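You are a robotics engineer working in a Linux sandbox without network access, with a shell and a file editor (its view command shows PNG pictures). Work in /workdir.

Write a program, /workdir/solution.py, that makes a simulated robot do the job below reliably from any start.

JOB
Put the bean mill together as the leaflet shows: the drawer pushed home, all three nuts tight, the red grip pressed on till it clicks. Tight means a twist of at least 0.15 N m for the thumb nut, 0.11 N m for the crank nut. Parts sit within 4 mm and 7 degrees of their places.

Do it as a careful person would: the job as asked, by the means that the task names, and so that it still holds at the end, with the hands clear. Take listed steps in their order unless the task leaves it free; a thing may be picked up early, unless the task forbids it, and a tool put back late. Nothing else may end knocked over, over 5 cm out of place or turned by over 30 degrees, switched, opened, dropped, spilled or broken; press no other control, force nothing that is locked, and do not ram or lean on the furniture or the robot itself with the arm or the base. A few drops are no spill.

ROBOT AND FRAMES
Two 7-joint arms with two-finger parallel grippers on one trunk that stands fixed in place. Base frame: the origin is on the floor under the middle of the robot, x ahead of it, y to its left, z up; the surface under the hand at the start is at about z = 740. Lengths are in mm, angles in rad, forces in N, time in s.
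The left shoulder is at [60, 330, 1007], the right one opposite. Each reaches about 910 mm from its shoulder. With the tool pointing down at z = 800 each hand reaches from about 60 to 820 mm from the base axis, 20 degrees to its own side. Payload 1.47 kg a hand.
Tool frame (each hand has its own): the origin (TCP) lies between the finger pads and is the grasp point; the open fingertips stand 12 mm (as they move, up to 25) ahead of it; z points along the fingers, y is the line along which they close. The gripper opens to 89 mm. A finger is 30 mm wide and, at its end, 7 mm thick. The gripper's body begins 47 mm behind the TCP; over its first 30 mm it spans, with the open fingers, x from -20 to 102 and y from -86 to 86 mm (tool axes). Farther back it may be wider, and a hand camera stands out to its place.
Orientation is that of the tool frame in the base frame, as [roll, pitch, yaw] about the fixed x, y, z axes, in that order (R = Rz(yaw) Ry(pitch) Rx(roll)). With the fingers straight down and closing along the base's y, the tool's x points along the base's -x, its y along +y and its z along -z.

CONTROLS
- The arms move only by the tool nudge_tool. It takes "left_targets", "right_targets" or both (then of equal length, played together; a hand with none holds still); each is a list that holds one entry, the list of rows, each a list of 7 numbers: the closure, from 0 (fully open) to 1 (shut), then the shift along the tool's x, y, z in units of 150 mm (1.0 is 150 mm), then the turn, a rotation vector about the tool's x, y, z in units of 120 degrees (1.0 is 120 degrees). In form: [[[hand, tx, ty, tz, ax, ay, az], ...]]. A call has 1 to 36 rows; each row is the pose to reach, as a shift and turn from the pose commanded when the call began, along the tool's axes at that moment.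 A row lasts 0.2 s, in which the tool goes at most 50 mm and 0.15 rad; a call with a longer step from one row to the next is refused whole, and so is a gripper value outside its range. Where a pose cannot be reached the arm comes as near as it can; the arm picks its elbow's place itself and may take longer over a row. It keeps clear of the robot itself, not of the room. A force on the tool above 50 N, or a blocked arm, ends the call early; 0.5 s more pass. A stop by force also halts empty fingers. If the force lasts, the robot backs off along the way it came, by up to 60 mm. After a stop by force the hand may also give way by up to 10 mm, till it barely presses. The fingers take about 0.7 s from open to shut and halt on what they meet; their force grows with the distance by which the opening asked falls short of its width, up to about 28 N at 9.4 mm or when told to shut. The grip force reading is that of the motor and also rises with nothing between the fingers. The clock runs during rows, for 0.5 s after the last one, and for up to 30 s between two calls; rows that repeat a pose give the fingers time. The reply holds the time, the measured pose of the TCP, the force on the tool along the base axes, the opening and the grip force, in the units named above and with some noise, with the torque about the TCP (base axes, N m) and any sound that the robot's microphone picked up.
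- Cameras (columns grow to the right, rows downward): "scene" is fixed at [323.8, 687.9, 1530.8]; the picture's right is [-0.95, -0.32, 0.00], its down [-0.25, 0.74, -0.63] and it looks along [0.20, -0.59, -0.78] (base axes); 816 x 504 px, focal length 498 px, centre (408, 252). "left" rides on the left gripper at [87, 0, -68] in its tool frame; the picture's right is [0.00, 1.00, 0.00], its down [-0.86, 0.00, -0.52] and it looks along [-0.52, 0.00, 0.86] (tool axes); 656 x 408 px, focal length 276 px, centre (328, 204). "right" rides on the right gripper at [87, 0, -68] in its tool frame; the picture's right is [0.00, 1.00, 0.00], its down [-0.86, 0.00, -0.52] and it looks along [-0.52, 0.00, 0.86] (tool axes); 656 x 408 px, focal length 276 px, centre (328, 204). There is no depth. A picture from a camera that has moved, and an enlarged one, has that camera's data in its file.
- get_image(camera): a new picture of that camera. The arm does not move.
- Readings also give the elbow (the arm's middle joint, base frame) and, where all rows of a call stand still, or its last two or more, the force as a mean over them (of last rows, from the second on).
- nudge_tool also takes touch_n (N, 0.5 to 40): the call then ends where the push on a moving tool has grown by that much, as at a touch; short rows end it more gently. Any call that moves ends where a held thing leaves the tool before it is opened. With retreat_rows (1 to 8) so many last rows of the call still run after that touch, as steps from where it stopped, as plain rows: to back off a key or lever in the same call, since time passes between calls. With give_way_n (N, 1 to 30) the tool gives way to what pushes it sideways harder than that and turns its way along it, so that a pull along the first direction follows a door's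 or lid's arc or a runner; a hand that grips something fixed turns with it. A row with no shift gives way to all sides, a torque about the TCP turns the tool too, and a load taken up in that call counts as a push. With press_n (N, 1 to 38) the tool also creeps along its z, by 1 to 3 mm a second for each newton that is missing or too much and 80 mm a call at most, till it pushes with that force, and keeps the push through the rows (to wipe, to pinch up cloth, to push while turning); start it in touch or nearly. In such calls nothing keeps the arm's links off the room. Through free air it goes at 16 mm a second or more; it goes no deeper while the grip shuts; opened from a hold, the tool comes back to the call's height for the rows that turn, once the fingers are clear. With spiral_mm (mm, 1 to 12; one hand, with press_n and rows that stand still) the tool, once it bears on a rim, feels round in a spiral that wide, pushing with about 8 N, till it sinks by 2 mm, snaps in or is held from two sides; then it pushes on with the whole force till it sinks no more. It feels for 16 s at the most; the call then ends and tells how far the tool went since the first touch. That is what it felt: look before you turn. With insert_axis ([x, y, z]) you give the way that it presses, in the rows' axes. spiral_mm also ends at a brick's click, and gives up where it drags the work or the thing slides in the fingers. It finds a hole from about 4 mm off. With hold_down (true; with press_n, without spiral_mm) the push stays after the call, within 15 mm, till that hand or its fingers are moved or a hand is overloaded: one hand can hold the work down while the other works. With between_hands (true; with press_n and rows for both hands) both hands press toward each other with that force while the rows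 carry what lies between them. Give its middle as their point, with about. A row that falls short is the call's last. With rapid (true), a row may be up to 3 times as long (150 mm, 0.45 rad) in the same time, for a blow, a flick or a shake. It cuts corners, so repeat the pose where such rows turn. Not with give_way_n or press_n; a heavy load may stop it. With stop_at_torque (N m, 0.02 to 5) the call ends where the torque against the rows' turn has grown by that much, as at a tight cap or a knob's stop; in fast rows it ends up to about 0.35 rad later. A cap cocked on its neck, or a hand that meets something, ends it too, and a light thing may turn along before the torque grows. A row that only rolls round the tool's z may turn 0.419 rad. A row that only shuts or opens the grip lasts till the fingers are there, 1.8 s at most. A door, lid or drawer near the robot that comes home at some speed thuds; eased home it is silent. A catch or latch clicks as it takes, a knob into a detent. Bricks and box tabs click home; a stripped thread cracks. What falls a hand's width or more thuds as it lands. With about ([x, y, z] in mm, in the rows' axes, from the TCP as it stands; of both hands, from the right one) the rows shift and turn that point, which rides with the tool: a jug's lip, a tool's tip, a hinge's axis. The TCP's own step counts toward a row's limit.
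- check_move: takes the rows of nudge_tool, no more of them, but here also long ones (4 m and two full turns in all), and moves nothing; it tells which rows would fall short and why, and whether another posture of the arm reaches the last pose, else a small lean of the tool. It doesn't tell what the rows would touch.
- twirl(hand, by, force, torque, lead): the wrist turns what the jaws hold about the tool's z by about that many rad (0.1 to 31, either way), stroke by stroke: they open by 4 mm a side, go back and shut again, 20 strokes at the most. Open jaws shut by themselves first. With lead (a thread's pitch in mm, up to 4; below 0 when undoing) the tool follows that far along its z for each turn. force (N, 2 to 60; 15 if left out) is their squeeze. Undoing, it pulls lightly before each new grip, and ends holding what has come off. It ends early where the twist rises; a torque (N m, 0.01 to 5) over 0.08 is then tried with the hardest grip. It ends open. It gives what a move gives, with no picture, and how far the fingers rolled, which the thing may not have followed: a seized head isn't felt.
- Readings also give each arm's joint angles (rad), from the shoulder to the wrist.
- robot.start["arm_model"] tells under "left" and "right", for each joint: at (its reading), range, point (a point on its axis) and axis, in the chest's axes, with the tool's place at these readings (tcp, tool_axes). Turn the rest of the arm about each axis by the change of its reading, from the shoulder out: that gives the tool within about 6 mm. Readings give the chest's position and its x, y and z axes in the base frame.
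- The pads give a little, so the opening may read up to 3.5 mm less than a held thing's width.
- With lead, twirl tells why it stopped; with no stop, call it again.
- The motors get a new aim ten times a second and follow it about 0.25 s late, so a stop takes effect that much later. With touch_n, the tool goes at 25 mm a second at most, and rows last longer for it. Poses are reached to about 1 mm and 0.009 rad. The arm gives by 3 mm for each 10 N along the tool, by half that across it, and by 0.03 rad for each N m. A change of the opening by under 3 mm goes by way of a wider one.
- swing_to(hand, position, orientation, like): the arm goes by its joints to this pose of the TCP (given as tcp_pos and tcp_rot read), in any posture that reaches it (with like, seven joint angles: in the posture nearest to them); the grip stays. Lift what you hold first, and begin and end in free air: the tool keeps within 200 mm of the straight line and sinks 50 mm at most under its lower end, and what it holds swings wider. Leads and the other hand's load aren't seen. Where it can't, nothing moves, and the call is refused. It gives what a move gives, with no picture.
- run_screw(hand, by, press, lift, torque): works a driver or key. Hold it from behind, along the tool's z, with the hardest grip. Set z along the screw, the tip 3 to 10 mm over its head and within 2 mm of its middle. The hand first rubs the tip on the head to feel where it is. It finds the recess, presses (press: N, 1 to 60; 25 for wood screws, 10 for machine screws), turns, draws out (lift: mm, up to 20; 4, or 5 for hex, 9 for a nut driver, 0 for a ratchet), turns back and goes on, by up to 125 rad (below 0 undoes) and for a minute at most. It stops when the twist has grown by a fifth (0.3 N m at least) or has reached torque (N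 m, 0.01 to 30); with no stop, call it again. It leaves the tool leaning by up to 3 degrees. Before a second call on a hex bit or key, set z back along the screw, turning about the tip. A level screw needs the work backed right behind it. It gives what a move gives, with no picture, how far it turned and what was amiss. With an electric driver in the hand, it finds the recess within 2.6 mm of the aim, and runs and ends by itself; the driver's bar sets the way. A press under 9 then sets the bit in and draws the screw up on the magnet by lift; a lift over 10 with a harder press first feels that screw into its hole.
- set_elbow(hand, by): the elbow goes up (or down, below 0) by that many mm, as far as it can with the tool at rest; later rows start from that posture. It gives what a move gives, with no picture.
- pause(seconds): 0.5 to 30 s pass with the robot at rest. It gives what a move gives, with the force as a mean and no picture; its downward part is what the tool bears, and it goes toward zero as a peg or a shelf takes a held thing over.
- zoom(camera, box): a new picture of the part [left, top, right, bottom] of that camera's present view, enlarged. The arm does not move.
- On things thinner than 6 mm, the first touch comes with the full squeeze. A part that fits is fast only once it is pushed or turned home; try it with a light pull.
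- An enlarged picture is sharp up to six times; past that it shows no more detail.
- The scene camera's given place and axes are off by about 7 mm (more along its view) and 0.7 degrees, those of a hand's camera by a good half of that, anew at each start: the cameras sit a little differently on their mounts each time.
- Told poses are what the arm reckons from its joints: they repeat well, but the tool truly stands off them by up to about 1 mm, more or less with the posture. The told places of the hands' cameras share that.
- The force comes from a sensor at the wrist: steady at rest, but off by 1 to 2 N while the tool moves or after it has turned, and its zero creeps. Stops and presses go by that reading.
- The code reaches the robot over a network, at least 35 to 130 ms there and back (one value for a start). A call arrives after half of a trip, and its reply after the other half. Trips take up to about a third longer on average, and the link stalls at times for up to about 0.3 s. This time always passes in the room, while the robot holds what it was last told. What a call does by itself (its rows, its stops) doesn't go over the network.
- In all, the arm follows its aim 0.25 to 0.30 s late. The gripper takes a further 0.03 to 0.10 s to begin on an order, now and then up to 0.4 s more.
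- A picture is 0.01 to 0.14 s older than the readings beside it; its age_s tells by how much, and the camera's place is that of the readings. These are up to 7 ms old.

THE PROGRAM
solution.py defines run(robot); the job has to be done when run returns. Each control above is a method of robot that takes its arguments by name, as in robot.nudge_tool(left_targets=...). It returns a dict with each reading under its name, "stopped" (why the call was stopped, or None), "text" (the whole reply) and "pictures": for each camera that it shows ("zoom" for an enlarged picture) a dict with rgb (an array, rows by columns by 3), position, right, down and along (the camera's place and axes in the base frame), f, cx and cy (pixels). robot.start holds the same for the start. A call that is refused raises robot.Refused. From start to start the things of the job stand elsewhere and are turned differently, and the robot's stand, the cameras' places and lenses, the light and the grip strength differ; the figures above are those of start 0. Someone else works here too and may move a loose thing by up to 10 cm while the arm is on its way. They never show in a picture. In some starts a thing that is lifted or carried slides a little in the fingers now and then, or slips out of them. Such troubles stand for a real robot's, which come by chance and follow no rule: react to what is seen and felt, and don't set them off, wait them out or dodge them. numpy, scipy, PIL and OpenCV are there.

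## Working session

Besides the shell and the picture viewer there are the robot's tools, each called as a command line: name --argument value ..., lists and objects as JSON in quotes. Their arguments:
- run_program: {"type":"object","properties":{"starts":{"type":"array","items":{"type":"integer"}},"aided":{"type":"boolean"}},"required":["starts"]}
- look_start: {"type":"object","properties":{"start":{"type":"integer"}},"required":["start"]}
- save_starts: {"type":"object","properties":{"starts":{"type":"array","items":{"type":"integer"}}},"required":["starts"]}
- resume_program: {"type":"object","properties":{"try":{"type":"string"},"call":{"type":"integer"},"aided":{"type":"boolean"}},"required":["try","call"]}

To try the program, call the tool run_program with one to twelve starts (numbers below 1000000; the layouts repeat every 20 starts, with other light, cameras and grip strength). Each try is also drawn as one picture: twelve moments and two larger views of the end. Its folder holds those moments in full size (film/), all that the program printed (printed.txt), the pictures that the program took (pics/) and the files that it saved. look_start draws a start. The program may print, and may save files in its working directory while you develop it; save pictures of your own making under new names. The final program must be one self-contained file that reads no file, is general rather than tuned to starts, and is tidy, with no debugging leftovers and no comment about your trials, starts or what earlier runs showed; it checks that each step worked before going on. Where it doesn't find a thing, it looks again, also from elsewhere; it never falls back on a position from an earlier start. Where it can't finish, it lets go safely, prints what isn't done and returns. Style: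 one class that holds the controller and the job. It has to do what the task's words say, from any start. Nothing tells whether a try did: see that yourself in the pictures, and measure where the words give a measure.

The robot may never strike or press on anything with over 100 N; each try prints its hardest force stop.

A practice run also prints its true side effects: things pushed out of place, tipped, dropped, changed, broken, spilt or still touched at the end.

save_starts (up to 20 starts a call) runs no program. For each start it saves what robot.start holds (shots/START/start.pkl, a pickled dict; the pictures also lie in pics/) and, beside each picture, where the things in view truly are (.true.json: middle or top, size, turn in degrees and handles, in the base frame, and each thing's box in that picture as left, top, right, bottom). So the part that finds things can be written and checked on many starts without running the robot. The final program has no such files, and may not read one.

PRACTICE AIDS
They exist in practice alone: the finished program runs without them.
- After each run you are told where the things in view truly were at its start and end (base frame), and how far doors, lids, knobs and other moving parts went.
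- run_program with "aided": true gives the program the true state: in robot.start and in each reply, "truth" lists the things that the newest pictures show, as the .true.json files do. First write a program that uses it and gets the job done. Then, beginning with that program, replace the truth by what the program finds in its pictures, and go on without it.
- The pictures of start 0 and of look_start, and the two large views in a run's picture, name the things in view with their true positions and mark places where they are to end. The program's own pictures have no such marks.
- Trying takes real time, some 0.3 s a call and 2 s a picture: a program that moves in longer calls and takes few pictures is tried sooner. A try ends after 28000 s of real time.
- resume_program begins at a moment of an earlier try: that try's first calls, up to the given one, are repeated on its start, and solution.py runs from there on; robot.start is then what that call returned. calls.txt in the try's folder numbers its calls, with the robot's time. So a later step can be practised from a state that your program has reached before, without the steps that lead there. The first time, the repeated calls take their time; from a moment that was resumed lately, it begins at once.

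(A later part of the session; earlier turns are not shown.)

```bash
cd /workdir; sed -n 60,273p src/b_parts.py; cat dev/x53.py; cat resume.sh; cat build.sh; cat dev/none.py
```

```text
        [lathe([(10.4, 0), (10.4, 32)], [(5.25, 0), (5.25, 32)]), lathe([(18.5, 1), (18.5, 8)], outlined=False)],
        [arc(10.4, 31.7), arc(19, 20.5, 0, PI, -PI, -11.5)], 1.8, square(10.5, 32), "steel", 2 * PI),
    "hopper": shape(
        [lathe([(32, 0), (32, 12), (47, 46), (47, 58)],
               [(28.5, 0), (28.5, 6), (22.6, 6), (22.6, 8.5), (43.8, 47), (43.8, 58)])],
        [arc(47, 58), arc(43.8, 58), arc(32, 0), arc(22.6, 6.4)], 3.5, (), "cream"),
    "bridge": shape(
        [box(-80, 80, -11, 11, 0, 9.8), lathe([(10.8, 9.8), (10.8, 30)], [(5.3, 9.8), (5.3, 29), (6.3, 30)])],
        rectangle(-80, 80, -11, 11, 9.8) + rectangle(-80, 80, -11, 11, 0), 3.5,
        [arc(10.8, 30), arc(5.3, 29), arc(3.6, 9.8, -POST), arc(3.6, 9.8, POST)], "green", PI),
    "thumb nut": nut_shape(12.8, 15, "brass"),
    "crank": shape(
        [lathe([(11, 0), (11, 12)], [(3.7, 0), (3.7, 12)]), box(9, 84, -7, 7, 0, 5),
         lathe([(3.9, 5), (3.9, 23), (3.2, 24)], pose=at(CRANK_ARM))],
        [arc(11, 12), arc(11, 0), arc(7.9, 5, CRANK_ARM, -PI / 2, PI / 2), arc(3.2, 24, CRANK_ARM)]
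        + [[(10, 7.1 * s, z), (CRANK_ARM, 7.9 * s, z)] for s in (-1, 1) for z in (0, 5)],
        2.0, square(7.4, 12), "steel", 2 * PI),
    "crank nut": nut_shape(11.3, 17, "steel"),
    "grip": shape(
        [lathe([(9.2, 0), (11.7, 14), (12.7, 24), (11.8, 30), (9.2, 34)])],
        [arc(9.2, 34), arc(9.2, 0), arc(4.2, 0)], 1.5, (), "red"),
}

# How a part lies when it has fallen on its side.
SIDES = {"drawer": turn(y=PI / 2), "bush": turn(y=1.3), "ring burr": turn(y=PI / 2), "spindle": turn(y=PI / 2),
         "cone burr": turn(y=1.77), "auger": turn(y=1.7), "hopper": turn(y=1.26), "bridge": turn(x=PI / 2),
         "thumb nut": turn(y=PI / 2), "crank": turn(x=PI / 2), "crank nut": turn(y=PI / 2), "grip": turn(y=PI / 2)}

# Level faces above the table on which a part may land.
LEDGES = {"stand": [box(-82, 82, -47, 47, 62, 62), box(-85, 85, -75, -52, 14, 14)],
          "block": [box(-26, 74, -30, 30, 24, 24)]}


# ---------------------------------------------------------------------------------- the gripper

FULLY_OPEN = 88.9


def fingertip(opening):
    """How far the fingertips stand ahead of the TCP: the fingers swing on 55 mm links."""
    return np.sqrt(55 ** 2 - (opening / 2 - 8.985) ** 2) - 29.84


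def finger_shape(opening):
    """Both fingers, with the edges that the hand's own camera sees against the background."""
    tip, face = fingertip(opening), opening / 2
    solids, edges = [], []
    for s in (-1, 1):
        solids += [box(-14, 16, s * face, s * (face + 2), tip - 38, tip - 1.6),
                   box(-16, 16, s * (face + 2), s * (face + 6), tip - 39, tip),
                   box(-8, 8, s * (face + 6), s * (face + 13), tip - 45, tip - 8)]
        edges += [[(-14, s * face, tip - 34), (-14, s * face, tip - 6)],
                  [(-10, s * face, tip - 1.6), (12, s * face, tip - 1.6)],
                  [(9, s * (face + 13), tip - 30), (9, s * (face + 13), tip - 14)],
                  [(17, s * (face + 6), tip - 12), (17, s * (face + 6), tip - 4)]]
    return shape(solids, edges, 0.7)


def hand_boxes(opening):
    """Boxes (x0, x1, y0, y1, z0, z1) round one half of a hand and its wrist; the first two are the finger."""
    tip, face = fingertip(opening), opening / 2
    return np.array([
        (-16, 16, face, face + 6, tip - 39, tip), (-8, 8, face + 6, face + 13, tip - 45, tip - 8),
        (-16, 16, face + 2, face + 17, -47, tip - 38), (-11, 11, face + 10, face + 32, -60, tip - 46),
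        (-7, 7, face + 28, 53 + 0.42 * opening, -90, tip - 56), (-24, 29, -1, 53, -80, -47),
        (-38, 38, -1, 53, -290, -80), (72, 110, -1, 14, -102, -64), (30, 80, -1, 6, -130, -85),
        (-58, -30, -1, 20, -122, -79), (-90, 90, -1, 90, -300, -200)], np.float32)


def hand_shape(opening):
    """What of a hand stands in the view of its own camera."""
    return shape([box(*row * (1, 1, side, side, 1, 1)) for row in hand_boxes(opening)[:6] for side in (-1, 1)], (), 50)


def hand_gap(pose, opening, cloud, finger_weight=3):
    """Least distance between a hand and a cloud of points, up to 40 mm; at the fingers it counts by a weight."""
    boxes = hand_boxes(opening)
    local = ((cloud - pose[:3, 3]) @ pose[:3, :3]).astype(np.float32)
    local[:, 1] = np.abs(local[:, 1])
    local = local[((local > (-130, -1, -340)) & (local < (150, 130, 65))).all(1), None]
    outside = np.maximum(np.maximum(boxes[:, 0::2] - local, local - boxes[:, 1::2]), 0)
    outside[:, :2] *= finger_weight
    return float(np.sqrt(np.einsum("ijk,ijk->ij", outside, outside).min(initial=1600)))


def hand_bottom(pose, opening):
    """The height of a hand's lowest point."""
    slopes = np.array([pose[2, 0], -abs(pose[2, 1]), pose[2, 2]])
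    return pose[2, 3] + (hand_boxes(opening).reshape(-1, 3, 2) * slopes[:, None]).min(2).sum(1).min()


# The room that a twirling hand takes up, from its fingertips.
SWEEP = surface(lathe([(36, 0), (42, 40), (72, 54), (72, 86), (112, 88), (112, 150), (70, 160), (70, 330)]), 8)


def hold(width, spot, yaws=np.arange(24) * PI / 12, sides=(0,)):
    """How a thing is gripped: its width there, the fingertips' spot, the hand's yaws and its offsets to the side."""
    leeway = min(3.5, width / 2) if spot else width / 2
    return SimpleNamespace(width=width, leeway=leeway, spot=spot, yaws=yaws, sides=sides, opening=width + 14)


HOLDS = {
    "stand": hold(66, (0, 0, 63.5), np.array([-5, -1, 1, 5]) * PI / 6),
    "block": hold(60, (52, 0, 8), (0, PI)),
    "drawer": hold(56, (0, -24, 12), (-PI / 2, PI / 2)),
    "bush": hold(22, (0, 0, 13)),
    "ring burr": hold(55.5, (0, 0, 11)),
    "spindle": hold(9.6, (0, 0, 88), np.arange(8) * PI / 4),
    "cone burr": hold(22, (0, 0, 19)),
    "auger": hold(20.6, (0, 0, 23.5)),
    "hopper": hold(6, (0, 0, 47), sides=(-44.5, 44.5)),
    "bridge": hold(21.6, (0, 0, 3), (0, PI)),
    "thumb nut": hold(25, (0, 0, 4)),
    "crank": hold(14, (30, 0, 1.5), (0, PI)),
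    "crank nut": hold(22, (0, 0, 5)),
    "grip": hold(24.8, (0, 0, 12)),
}

# Holds that are good enough to move a part out of a tight corner.
SPARE_HOLDS = {
    "drawer": [hold(56, (0, 15, 12), (-PI / 2, PI / 2)), hold(3.5, (0, 0, 18), (-PI / 2, PI / 2), (-26.5, 26.5))],
    "bridge": [hold(21.6, (0, 0, 16))],
    "crank": [hold(7.8, (CRANK_ARM, 0, 9))],
}

# For a hold lower than this the fingertips feel for the table, or the pads may ride up over the part.
FLAT = 2.0

# A part that leans by more than this has tumbled.
TUMBLED = 0.7

# Long parts that lean by more than this are tipped about their length, and then settle by themselves.
BARS = {"bridge": 2.0, "crank": TUMBLED}

# Where a part that has tumbled is gripped: its width, and the levels nearest to its foot and to its top.
WAISTS = {"drawer": (56, 12, 20), "bush": (22, 12, 19), "ring burr": (60, 10, 18), "spindle": (10, 68, 68),
          "cone burr": (28, 6, 14), "auger": (37, 8, 15), "hopper": (68, 6, 8), "bridge": (21.6, 4, 30),
          "thumb nut": (25, 6, 13), "crank": (22, 2, 12), "crank nut": (22, 7, 15), "grip": (24.8, 16, 26)}


def grasps(way, tilt):
    """Tool poses in a part's frame that grip it, tilted about the line along which the fingers close."""
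    x, y, z = way.spot
    inset = np.clip(20 * tilt, -7, 7)
    z = max(z, 1.5 + (16 - abs(inset)) * abs(np.sin(tilt)))
    return np.array([at(x, y, z, yaw) @ at(y=side) @ DOWN @ turn(y=tilt) @ at(inset, 0, -fingertip(way.width))
                     for yaw in way.yaws for side in way.sides])


def turning_grasps(name, inset, depth):
    """Slanting tool poses in a part's frame, by which it can be given a quarter turn from the table to the table."""
    width, low, high = WAISTS[name]
    return np.array([at(0, 0, level, yaw) @ DOWN @ turn(y=side * tilt) @ at(edge, 0, depth - fingertip(width))
                     for slant in (0.1, 0.57, 0.71, 0.86, 1.0, 1.3)
                     for tilt, level in ((slant, high), (PI - slant, low))
                     for side in (-1, 1) for edge in {-inset, inset} for yaw in np.arange(24) * PI / 12])


def endwise_grasps(height):
    """Tool poses in a part's frame that grip it between its foot and its top."""
    return np.array([at(0, 0, height / 2, yaw) @ turn(x=side * PI / 2) @ at(edge, 0, 5 - fingertip(height))
                     for side in (-1, 1) for edge in (-8, 0, 8) for yaw in np.arange(24) * PI / 12])


def seat(pose, entry, caught, drop=0.0, on_spindle=np.inf, lever=None, spiral=None):
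    """Where a part sits on the stand, and how it gets there.

    Heights count from the seat. At the entry the part first meets the mill, once caught it slides home by itself,
    and at the drop the fingers must let it. Above on_spindle it is threaded over the spindle, which may lean.
    A part with a lever is keyed: a turn moves the key as if it were that far out.
    One with a spiral may be rubbed round that widely to find its hole.
    """
    return SimpleNamespace(pose=pose, entry=entry, caught=caught, drop=drop, on_spindle=on_spindle, lever=lever,
                           spiral=spiral, square=bool(lever) and on_spindle < 0)


SEATS = {
    "drawer": seat(at(0, -6.5, 15), 0, 0),
    "bush": seat(at(z=50), 12, 6, spiral=4),
    "ring burr": seat(at(z=62), 8, 4, lever=30),
    "spindle": seat(at(z=51), 20, 7, spiral=5),
    "cone burr": seat(at(z=71), 127, 50, 39, -9, 14),
    "auger": seat(at(z=99), 99, 20, 7, -9, 14),
    "hopper": seat(at(z=82), 116, 3.5, 0, 9),
    "bridge": seat(at(z=140), 58, 5, 0, 28, 68, spiral=2),
    "thumb nut": seat(at(POST, 0, 156), 10, 4, spiral=4),
    "crank": seat(at(z=172.2), 26, 4.5, 0, -9, 14),
    "crank nut": seat(at(z=190), 8, 3.5, 0, -9, spiral=4),
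    "grip": seat(at(CRANK_ARM, 0, 177), 19, 9, spiral=4),
}

# The turns (of 1 mm) that take a nut down its thread, and the twists (N m) that count as tight.
THREAD = 6.2
TIGHT = {"thumb nut": 0.15, "crank nut": 0.11}

# How far the stand or the block may be slid, and where a part is put down for the other hand.
LEEWAY = 43.0
BETWEEN_HANDS = (430, 0)

# Offsets (ahead, aside, twist) at which a part that catches is tried again.
FEELERS = ((0, 0, 0), (0, 0, 0), (1.2, 0, 0), (-1.2, 0, 0), (0, 0, 1), (0, 0, -1), (0, 1.2, 0), (0, -1.2, 0),
           (2.4, 0, 0), (-2.4, 0, 0), (0, 0, 2), (0, 0, -2), (3.6, 0, 0), (-3.6, 0, 0))

# Offsets (back, aside) from which a hand may look past its load.
PEERS = ((70, 0), (60, 40), (60, -40), (0, 60), (0, -60), (-50, 0), (0, 110), (0, -110), (130, 0), (-130, 0))

INVENTORY = ("leaflet", "stand", "hopper", "block", "spindle", "bridge", "drawer", "ring burr", "cone burr", "auger",
             "grip", "bush", "thumb nut", "thumb nut", "crank", "crank nut")

# The table is surveyed in lanes (hand, y) and rows (the camera's x, the hand's tilt, the stretch of x in view).
LANES = (("left", 290), ("left", 50), ("right", -190))
ROWS = ((420, 0.1, (190, 450)), (520, 0.45, (400, 660)), (640, 0.6, (620, 910)))


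exec(open('lib.py').read())
from bycall import mapping
run='040_start147';M,_,_=mapping(run)
def pic(c):
    f=M[c];p=json.load(open(f[:-4]+'.json'));p['rgb']=cv2.imread(f)[...,::-1];v=make_view(p);v.hand='left';return v
S=at(413.6,50,740,-PI/2);ims=[]
for c in (260,263,267,269):
    v=pic(c);st=SHAPES['stand'];v.covers=[body(SHAPES['hopper'],S@at(z=82)),body(SHAPES['bridge'],S@at(z=140))]
    s=search(st,[raised(S,z)@at(yaw=a) for z in(-3,0,3) for a in(-.02,0,.02)],disc(10,.7),[v],.6);s=fit(st,s,[v],(3,3,3,.01,.01,.02),1.5)
    B=SHAPES['bridge'];out=[]
    for z in range(-2,16,2):
        b=fit(B,search(B,[s@at(z=140+z)],disc(3,.5),[v],.5),[v],(1,1,.5,0,.02,.02),1);out.append((agreement(B,b,[v]),b))
    sc,b=best_of(out);print(c,show(s),f'{agreement(st,s,[v]):.2f}','bridge',show(inverse(s)@b),np.array([o[0] for o in out]))
from PIL import Image,ImageDraw
C=[206,207,209,210,302,305,306,314,405,411,454,465,467,497,507,517,526,530,533,534]
C=[207,209,210,306,314,397,412,454,467,473,477,497]
I=Image.new('RGB',(4*492,3*306))
for i,c in enumerate(C):
    im=Image.open(M[c]).resize((492,306));ImageDraw.Draw(im).text((4,4),str(c),fill=(255,255,0));I.paste(im,(492*(i%4),306*(i//4)))
I.save('/tmp/a.png')
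for c in (210,218,223,231,237,245,250,306,314,321,327,336,342,350,358,364,370,379,384,391,397,412,420,428,436,445,454): print(c,pic(c).camera[:3,3].round(1),end='; ')
#!/bin/bash
# resume.sh run call devfile...
cd /workdir
python3 - "$1" "$2" > /tmp/resume.py <<'E'
import sys,zlib,base64
print('RESUME=',repr(base64.b64encode(zlib.compress(open(f'runs/{sys.argv[1]}/state{sys.argv[2]}.pkl','rb').read())).decode()));print('RESUME_N=',sys.argv[2])
E
shift 2; ./build.sh /tmp/resume.py "$@"
#!/bin/bash
# build.sh [dev file]: without argument the final program
cd /workdir
if [ -z "$1" ]; then cat src/[a-z]_*.py > solution.py; else cat src/[a-y]_*.py dev/devtail.py "$@" > solution.py; fi
python3 -m py_compile solution.py && wc -l solution.py; date
```

```bash
cd /workdir; cat src/c_vision.py; sed -n 1,60p src/b_parts.py
```

```text
# ------------------------------------------------------------------------------------- pictures

def make_view(picture, correction=np.eye(4)):
    """A picture with its camera's pose, as brightness and two boosted colour channels."""
    camera = np.eye(4)
    axes = np.stack([picture["right"], picture["down"], picture["along"]], 1)
    camera[:3, :3], camera[:3, 3] = Rotation.from_matrix(axes).as_matrix(), picture["position"]
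    logs = np.log(picture["rgb"].astype(np.float32) + 12)
    channels = logs @ np.array([[1 / 3, 1, 0.5], [1 / 3, -1, 0.5], [1 / 3, 0, -1]], np.float32)
    return SimpleNamespace(camera=camera @ correction, f=picture["f"], channels=channels, fields={}, covers=[],
                           centre=np.array([picture["cx"], picture["cy"]]) - 0.5,
                           size=np.array(channels.shape[1::-1]), free=np.ones(channels.shape[:2], np.uint8))


def project(view, points):
    local = (np.asarray(points, float) - view.camera[:3, 3]) @ view.camera[:3, :3]
    return view.centre + view.f * local[..., :2] / np.maximum(local[..., 2:], 1)


def in_frame(view, pixels, border=2):
    return ((pixels >= border) & (pixels < view.size - 1 - border)).all(-1)


def pixels_per_mm(view, point):
    return view.f / max((point - view.camera[:3, 3]) @ view.camera[:3, 2], 30)


def sample(image, pixels):
    """Interpolated values of an image at a 2D array of pixels."""
    return cv2.remap(image, pixels.astype(np.float32), None, cv2.INTER_LINEAR)


def edge_field(view, blur=0.0):
    """Thin edges as vectors at twice the angle of their normal; all clear edges count about alike."""
    blur = round(2 * blur) / 2
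    if 0 not in view.fields:
        smooth = np.dstack([cv2.GaussianBlur(view.channels[..., :1], (0, 0), 1.0),
                            cv2.GaussianBlur(view.channels[..., 1:], (0, 0), 1.5)])
        dx, dy = (cv2.Scharr(smooth, -1, i, 1 - i) / 32 for i in (1, 0))
        field = np.dstack([(dx * dx - dy * dy).sum(2), 2 * (dx * dy).sum(2)])
        power = length(field) + 1e-12
        floor = 12 * np.median(power) + 1e-5
        peak = cv2.dilate(power, np.ones((5, 5), np.uint8))
        weight = (power / peak) ** 2 * peak / (peak + floor) * (0.6 + 0.4 * peak / (peak + 1e-3))
        view.fields[0] = (field * (weight / power)[..., None]).astype(np.float32)
    if blur not in view.fields:
        view.fields[blur] = cv2.GaussianBlur(view.fields[0], (0, 0), blur) * float(np.hypot(1, blur / 0.8))
    return view.fields[blur]


def projected_edges(view, pose, points, tangents):
    """Pixels of edge points, their normals, and those normals at twice their angle."""
    pixels = project(view, carry(pose, points))
    tx, ty = unit(project(view, carry(pose, points + 0.1 * tangents)) - pixels).T
    return pixels, np.c_[-ty, tx], np.c_[ty * ty - tx * tx, -2 * tx * ty]


def edge_profiles(view, pose, edges, offsets):
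    """Strength of like-directed picture edges at offsets (pixels) across each edge point."""
    pixels, normals, doubled = projected_edges(view, pose, *edges)
    spots = pixels[:, None] + offsets[:, None] * normals[:, None]
    sideways = normals[:, None, ::-1] * (1.5, -1.5)
    field = sum(sample(edge_field(view), spots + k * sideways) for k in (-1, 0, 1)) / 3
    return np.maximum(2 * (field * doubled[:, None]).sum(2) - length(field), 0), pixels, normals


def sighted(form, pose, views):
    """Each view that shows enough of a shape, with the edges that it shows."""
    result = []
    for view in views:
        others = [cover for cover in view.covers if cover.shape is not form]
        points, tangents = visible_edges(form, pose, view.camera[:3, 3], others)
        inside = in_frame(view, project(view, carry(pose, points)))
        if inside.sum() >= 8:
            result.append((view, (points[inside], tangents[inside])))
    return result


def agreement(form, pose, views, tolerance=0.45, doubt=5):
    """How well the pictures show a shape's edges at a pose, from 0 to 1."""
    strengths = [np.zeros(doubt)]
    for view, edges in sighted(form, pose, views):
        reach = max(1.0, tolerance * pixels_per_mm(view, carry(pose, form.middle)))
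        strengths.append(edge_profiles(view, pose, edges, np.linspace(-reach, reach, 15))[0].max(1))
    return float(np.concatenate(strengths).mean())


def fit(form, guess, views, freedom, reach=2.0, frame=None):
    """Draws a shape's edges onto those in the pictures and returns its pose.

    The freedom is the expected error of the guess: three shifts along the axes of a frame, and three turns about them.
    """
    frame = at(*guess[:3, 3]) if frame is None else frame
    pose, moved = guess, np.zeros(6)
    for number, width in enumerate(np.geomspace(reach, 0.25, 9)):
        if number % 4 == 0:
            shown = sighted(form, pose, views)
        system, pull = np.eye(6), -moved
        for view, edges in shown:
            scale = pixels_per_mm(view, carry(pose, form.middle))
            spread = max(width * scale, 1.2)
            offsets = np.linspace(-2.5 * spread, 2.5 * spread, int(6 * spread) | 1)
            strength, pixels, normals = edge_profiles(view, pose, edges, offsets)
            odds = strength ** 2 * np.exp(-0.5 * (offsets / spread) ** 2)
            miss = odds @ offsets / (odds.sum(1) + 1e-9) / scale
            steps = [moved_in(frame, pose, step) for step in np.diag(freedom) * 0.01]
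            slopes = np.stack([((project(view, carry(step, edges[0])) - pixels) * normals).sum(1)
                               for step in steps], 1) / (0.01 * scale)
            weighted = slopes.T * odds.max(1) / (spread / scale + 0.3) ** 2
            system, pull = system + weighted @ slopes, pull + weighted @ miss
        change = np.linalg.solve(system, pull)
        moved = moved + change
        pose = moved_in(frame, pose, freedom * change)
    return pose


def search(form, poses, shifts, views, blur):
    """The best match among some poses, each tried at many shifts."""
    scores = np.zeros((len(poses), len(shifts)))
    for row, pose in enumerate(poses):
        middle = carry(pose, form.middle)
        for view, (points, tangents) in sighted(form, pose, views):
            skip = len(points) // max(160, 60000 // len(shifts)) + 1
            pixels, _, doubled = projected_edges(view, pose, points[::skip], tangents[::skip])
            slide = project(view, middle + shifts) - project(view, middle)
            field = edge_field(view, blur * pixels_per_mm(view, middle))
            values = sample(field, slide.astype(np.float32)[:, None] + pixels.astype(np.float32))
            scores[row] += skip * values.reshape(len(shifts), -1) @ doubled.astype(np.float32).ravel()
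    row, column = np.unravel_index(scores.argmax(), scores.shape)
    return nudged(poses[row], shifts[column])


def best_of(found):
    """The entry with the highest score among some of the form (score, pose)."""
    return max(found, key=lambda entry: entry[0])


def in_fingers(form, guess, view, tool):
    """Score and pose of a held shape that may have slid and turned between the fingers."""
    pads = tool @ at(z=18) @ turn(y=np.arctan2(*guess[:3, 2] @ tool[:3, (0, 2)]))
    ray = unit(carry(guess, form.middle) - view.camera[:3, 3])
    shifts = disc(11, 0.6)
    shifts = shifts[np.abs(shifts[:, 0]) < 1.5] @ view.camera[:3, :3].T
    angles = np.linspace(-0.45, 0.45, 2 * int(0.375 * form.radius) + 1)
    turns = [(pads, (0, 1, 0)), (pads, (0.3, 0, 0)), (guess, (0, 0, 1))][:3 if form.symmetry else 2]

    def refined(pose):
        pose = fit(form, pose, [view], (2, 0.3, 2, 0.01, 0.03, 0.02), 0.8, pads)
        shift, spin = difference(guess, pose)
        return agreement(form, pose, [view], 0.3) - 0.004 * length(shift) - 0.1 * length(spin), pose

    found = [refined(guess)]
    for frame, axis in turns * 2:
        best = best_of(found)[1]
        for start in (best, guess, nudged(best, -4 * ray), nudged(best, 4 * ray)):
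            poses = [moved_in(frame, start, np.r_[0, 0, 0, axis] * angle) for angle in angles]
            found.append(refined(search(form, poses, shifts, [view], 0.5)))
    return best_of(found)


def merit(form, pose, views, tolerance):
    """How likely it is that a shape is at a pose: enough of its edges must show, and its colours."""
    return agreement(form, pose, views, tolerance, len(form.points) // 3) - off_colour(form, pose, views)


def pin_down(form, guess, views, floor):
    """Score and pose of a shape near a guess and above a floor, at any slant.

    It is likeliest to lie as guessed, to be upright and to rest on the floor.
    """
    def scored(pose, bonus):
        gap = carry(pose, form.cloud)[:, 2].min() - floor
        odd = 0.03 * max(-3 - gap, 0) + 0.006 * np.clip(abs(gap) - 2, 0, 6) - 0.02 * pose[2, 2]
        return merit(form, pose, views, 0.6) + bonus - odd, pose

    chance, found = np.random.default_rng(0), [scored(fit(form, guess, views, (2, 2, 0.5, 0, 0, 0.05), 1.5), 0.025)]
    for blurs in ((1.0, 0.6), (3.0, 2.0, 2.0, 1.4, 1.0, 0.6)):
        pose = guess
        for blur in blurs:
            middle = at(*carry(pose, form.middle))
            spins = np.c_[np.zeros((50, 3)), chance.normal(size=(50, 3)) * np.linspace(0, 0.12 * blur, 50)[:, None]]
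            shifts = np.vstack([disc(3 * blur, blur) + (0, 0, 2 * blur * level) for level in range(-3, 4)])
            pose = search(form, [moved_in(middle, pose, spin) for spin in spins], shifts, views, 0.6 * blur)
        found.append(scored(fit(form, pose, views, (2, 2, 2, 0.1, 0.1, 0.1), 1.5, at(*carry(pose, form.middle))), 0))
    return best_of(found)


def yaws(form, step, attitude=UPRIGHT):
    """Turns about the vertical that move no point of a shape farther than the step from one to the next."""
    period = form.symmetry if abs(attitude[2, 2]) > 0.9 else 2 * PI
    count = int(period * length(carry(attitude, form.points - form.middle)[:, :2]).max() / step) + 1
    return wrapped(np.arange(count) / count, 1) * period


def scan(form, poses, spots, views, blur):
    """For each spot, the best score of a shape's upper edges there, and which of the poses gives it."""
    scores, weights = np.zeros((2, len(poses), len(spots)), np.float32)
    crowns = [visible_edges(form, pose, np.array([0, 0, 400.0])) for pose in poses]
    for view in views:
        near = np.flatnonzero(in_frame(view, project(view, spots), -form.radius / 2))
        field = np.dstack([edge_field(view, 1.5 * blur) * view.free[..., None], view.free])
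        for batch in np.array_split(near, len(near) // 4000 + 1) if len(near) else ():
            centres = ((spots[batch] - view.camera[:3, 3]) @ view.camera[:3, :3]).astype(np.float32)
            for row, (pose, crown) in enumerate(zip(poses, crowns)):
                points, tangents = (edge[np.linspace(0, len(edge) - 1, 40).astype(int)] for edge in crown)
                doubled = projected_edges(view, nudged(pose, spots[batch].mean(0)), points, tangents)[2]
                arms = (carry(pose, points) @ view.camera[:3, :3]).astype(np.float32)
                x, y, z = (centres[:, None, k] + arms[:, k] for k in range(3))
                u, v = (float(view.f) * w / z + float(c) for w, c in zip((x, y), view.centre))
                values = cv2.remap(field, u, v, cv2.INTER_NEAREST).reshape(len(batch), -1)
                scores[row, batch] += values @ np.c_[doubled, np.zeros(40)].astype(np.float32).ravel()
                weights[row, batch] += values[:, 2::3].sum(1)
    scores /= weights + 30
    return scores.max(0), scores.argmax(0)


def off_colour(form, pose, views):
    """How much the colours at a pose differ from the shape's own, each in the view where it comes nearest."""
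    rings = np.vstack([arc(radius, 0)[::4] for radius in (form.radius + 12, form.radius + 50, 130)])
    total = 0.0
    for colour, points, weight in form.patches:
        misses = [0.4]
        for view in views:
            own = project(view, carry(pose, points[::len(points) // 150 + 1]))
            around = project(view, rings + carry(pose, form.middle))
            if in_frame(view, own).mean() > 0.5 and in_frame(view, around).mean() > 0.1:
                own, around = (np.median(sample(view.channels, pixels[None, in_frame(view, pixels)])[0], axis=0)
                               for pixels in (own, around))
                misses.append(length((own - around - TINTS[colour]) * (0.3, 1, 1)))
        total += max(weight * min(misses) - 0.08, 0)
    return total


def blank(thing, view, wholly):
    """Wipes a known thing, or just its edges, out of a view, so that nothing else is taken for it."""
    form = thing.shape
    pose = thing.pose if wholly else fit(form, thing.pose, [view], (1.5, 1.5, 0, 0, 0, 0))
    for solid in form.solids if wholly else ():
        hull = cv2.convexHull(project(view, carry(pose, surface(solid, 8))).astype(np.int32))
        cv2.fillConvexPoly(view.free, hull, 0)
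        cv2.polylines(view.free, [hull], True, 0, 9)
    for _, (points, tangents) in sighted(form, pose, [view]):
        strokes = np.stack([project(view, carry(pose, points + k * form.step * tangents)) for k in (-0.5, 0.5)], 1)
        thickness = int(3 + 2.5 * min(pixels_per_mm(view, pose[:3, 3]), 5))
        cv2.polylines(view.free, list(strokes.astype(np.int32)), False, 0, thickness)
    view.fields = {0: edge_field(view) * view.free[..., None]}
    view.covers = [cover for cover in view.covers if cover is not thing] + [thing]


def sightings(form, views, spots, blur, attitude=UPRIGHT, count=12):
    """Likely poses of a shape that rests on one of many spots: (score, pose), the best first."""
    slim = form.radius > 45 or abs(attitude[2, 2]) < 0.9
    poses = [at(yaw=angle) @ resting(form, attitude) for angle in yaws(form, 3.5 * blur if slim else 12, attitude)]
    turns = np.linspace(-2, 2, 5) * blur / form.radius if slim else yaws(form, 4)
    scores, choices = scan(form, poses, spots, views, blur)
    found, top = [(0, np.eye(4))], scores.max()
    for _ in range(count):
        best = scores.argmax()
        if scores[best] < 0.4 * top:
            break
        scores[length(spots - spots[best]) < 8 + 3 * blur] = -1
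        guess = at(*spots[best]) @ poses[choices[best]]
        near = [view for view in views if in_frame(view, project(view, carry(guess, form.points))).mean() > 0.2]
        flips = [moved_in(at(*pivot), guess, (0, 0, 0, 0, 0, PI)) for pivot in (guess[:3, 3], spots[best]) if slim]
        for start in (guess, *flips):
            guesses = [moved_in(at(*spots[best]), start, (0, 0, 0, 0, 0, angle)) for angle in turns]
            for group in filter(None, ([view for view in near if view.hand == hand] for hand in HANDS)):
                pose = search(form, guesses, disc(3 * blur, blur / 2), group, blur / 2)
                pose = fit(form, pose, group, (3, 3, 0, 0, 0, 0.03), blur / 2)
                score = agreement(form, pose, group, blur / 2, len(form.points) // (6 if form.radius < 200 else 2))
                found.append((score - off_colour(form, pose, near), pose))
    return sorted(found, key=lambda entry: -entry[0])


def disc(radius, step):
    """Level shifts on a grid, out to a radius."""
    ticks = np.arange(-int(radius / step), int(radius / step) + 1) * step
    grid = np.stack(np.meshgrid(ticks, ticks, [0.0]), -1).reshape(-1, 3)
    return grid[length(grid) <= radius]


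# ------------------------------------------------------------------------------------ the parts

POST = 68.0
CRANK_ARM = 78.0
KNOB = at(0, -43, 16.5) @ turn(x=PI / 2)
BOARD = at(0, -96, 2) @ turn(x=0.96)

# Brightness, redness and yellowness against the table, as logarithms.
TINTS = {"green": (-0.5, -0.23, 0.05), "cream": (-0.1, 0.05, 0.12), "brass": (-0.1, 0.15, 0.45), "dark": (-0.5, 0, 0),
         "steel": (0, 0.02, 0.04), "red": (-0.55, 0.6, 0.35), "wood": (-0.35, 0.26, 0.44)}


def nut_shape(radius, height, colour):
    solid = lathe([(9, 0), (9, 4.7), (radius, 4.7), (radius, height - 1), (radius - 0.5, height)],
                  [(3.3, 0), (3.3, height - 0.6), (5.8, height)])
    edges = [arc(radius - 0.5, height), arc(radius, 4.7), arc(9, 0), arc(3.5, 0), arc(5.8, height)]
    return shape([solid], edges, 1.5, [arc(3.3, height - 0.6)], colour)


SHAPES = {
    "leaflet": shape(
        [box(-210, 210, 0, 321, -3, 0, BOARD), box(-207, 207, -35, 96, 0, 80), box(-207, 207, 25, 96, 0, 165)],
        [carry(BOARD, side) for side in rectangle(-210, 210, 0, 87, 0)]
        + [carry(BOARD, [(x, 8, 0), (x, 87, 0)]) for x in range(-200, 201, 80)], 8.0, (), None, 2 * PI),
    "stand": shape(
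        [box(-84.7, 84.7, -74.7, 54.7, 0, 13.7), box(-80, -29, -45, 45, 14, 50), box(29, 80, -45, 45, 14, 50),
         box(-82, 82, -47, 47, 50, 61.3), lathe([(33, 62), (33, 70)], [(28.8, 62), (28.8, 70)], outlined=False)]
        + [lathe([(2.9, 62), (2.9, 165), (2.2, 166)], pose=at(x)) for x in (-POST, POST)],
        rectangle(-82, 82, -47, 47, 61.3) + rectangle(-82, 82, -47, 47, 50) + [arc(19.7, 61.5), arc(12, 61.7)]
        + rectangle(-84.7, 84.7, -74.7, 54.7, 13.7) + rectangle(-84.7, 84.7, -74.7, 54.7, 0)
        + [arc(r, 70, 0, a - 1.25, a + 1.25) for r in (28.8, 33) for a in (0, PI)],
        4.0, [arc(7.3, 61.7), arc(2.2, 166, -POST), arc(2.2, 166, POST)], "green", 2 * PI),
    "block": shape(
        [box(-26, 74, -30, 30, 0, 23.7)],
        rectangle(-26, 74, -30, 30, 23.7) + rectangle(-26, 74, -30, 30, 0) + uprights(-26, 74, -30, 30, 0, 23.7),
        4.0, [arc(7.3, 23.7, 50)], "wood", 2 * PI),
    "drawer": shape(
        [box(-28, 28, -43, 43, 0, 2), box(-28, -25, -43, 43, 0, 31), box(25, 28, -43, 43, 0, 31),
         box(-28, 28, -43, -40, 0, 31), box(-28, 28, 40, 43, 0, 31),
         lathe([(4, 0), (4, 9), (8.6, 9), (8.6, 18.6)], pose=KNOB)],
        rectangle(-28, 28, -43, 43, 31, 4) + rectangle(-25, 25, -40, 40, 31, 3) + rectangle(-28, 28, -43, 43, 2, 4),
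        3.0, [carry(KNOB, arc(8.6, z)) for z in (9, 18.6)], "cream", 2 * PI, "brass"),
    "bush": shape(
        [lathe([(6, 0), (7, 1.2), (7, 12), (11, 12), (11, 21)], [(4.4, 0), (4.4, 20), (5.2, 21)])],
        [arc(11, 21), arc(11, 12), arc(7, 1.2), arc(4.5, 0)], 1.5, [arc(4.4, 20)], "brass"),
    "ring burr": shape(
        [lathe([(27.9, 0), (27.9, 25), (27, 26)], [(19, 0), (22.4, 26)]),
         box(-6, 6, 27, 33, 0, 7.5), box(-6, 6, -33, -27, 0, 7.5)],
        [arc(27.9, 25), arc(22.4, 26), arc(27.9, 0), arc(19.5, 0)], 2.5,
        [[(-6, 28 * s, 7.5), (-6, 33 * s, 7.5), (6, 33 * s, 7.5), (6, 28 * s, 7.5)] for s in (-1, 1)], "dark", PI),
    "spindle": shape(
        [lathe([(4, 0), (4, 20)]), box(-5, 5, -5, 5, 20, 80.6), lathe([(4.9, 80.6), (4.9, 121.2)]),
         box(-3.5, 3.5, -3.5, 3.5, 121.2, 131.2), lathe([(2.9, 131.2), (2.9, 146), (2.2, 147)])],
        uprights(-5, 5, -5, 5, 20, 80.6) + uprights(-3.5, 3.5, -3.5, 3.5, 121.2, 131.2), 1.5,
        square(10, 80.6) + square(10, 20) + square(7, 131.2) + [arc(2.2, 147)], None, PI / 2),
    "cone burr": shape(
        [lathe([(16.7, 0), (11, 18), (11, 28)], [(5.25, 0), (5.25, 28)])],
        [arc(16.7, 0), arc(11, 28), *square(10.8, 0)], 1.8, square(10.5, 28), "dark", PI / 2),
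    "auger": shape(
        [lathe([(10.4, 0), (10.4, 32)], [(5.25, 0), (5.25, 32)]), lathe([(18.5, 1), (18.5, 8)], outlined=False)],
```

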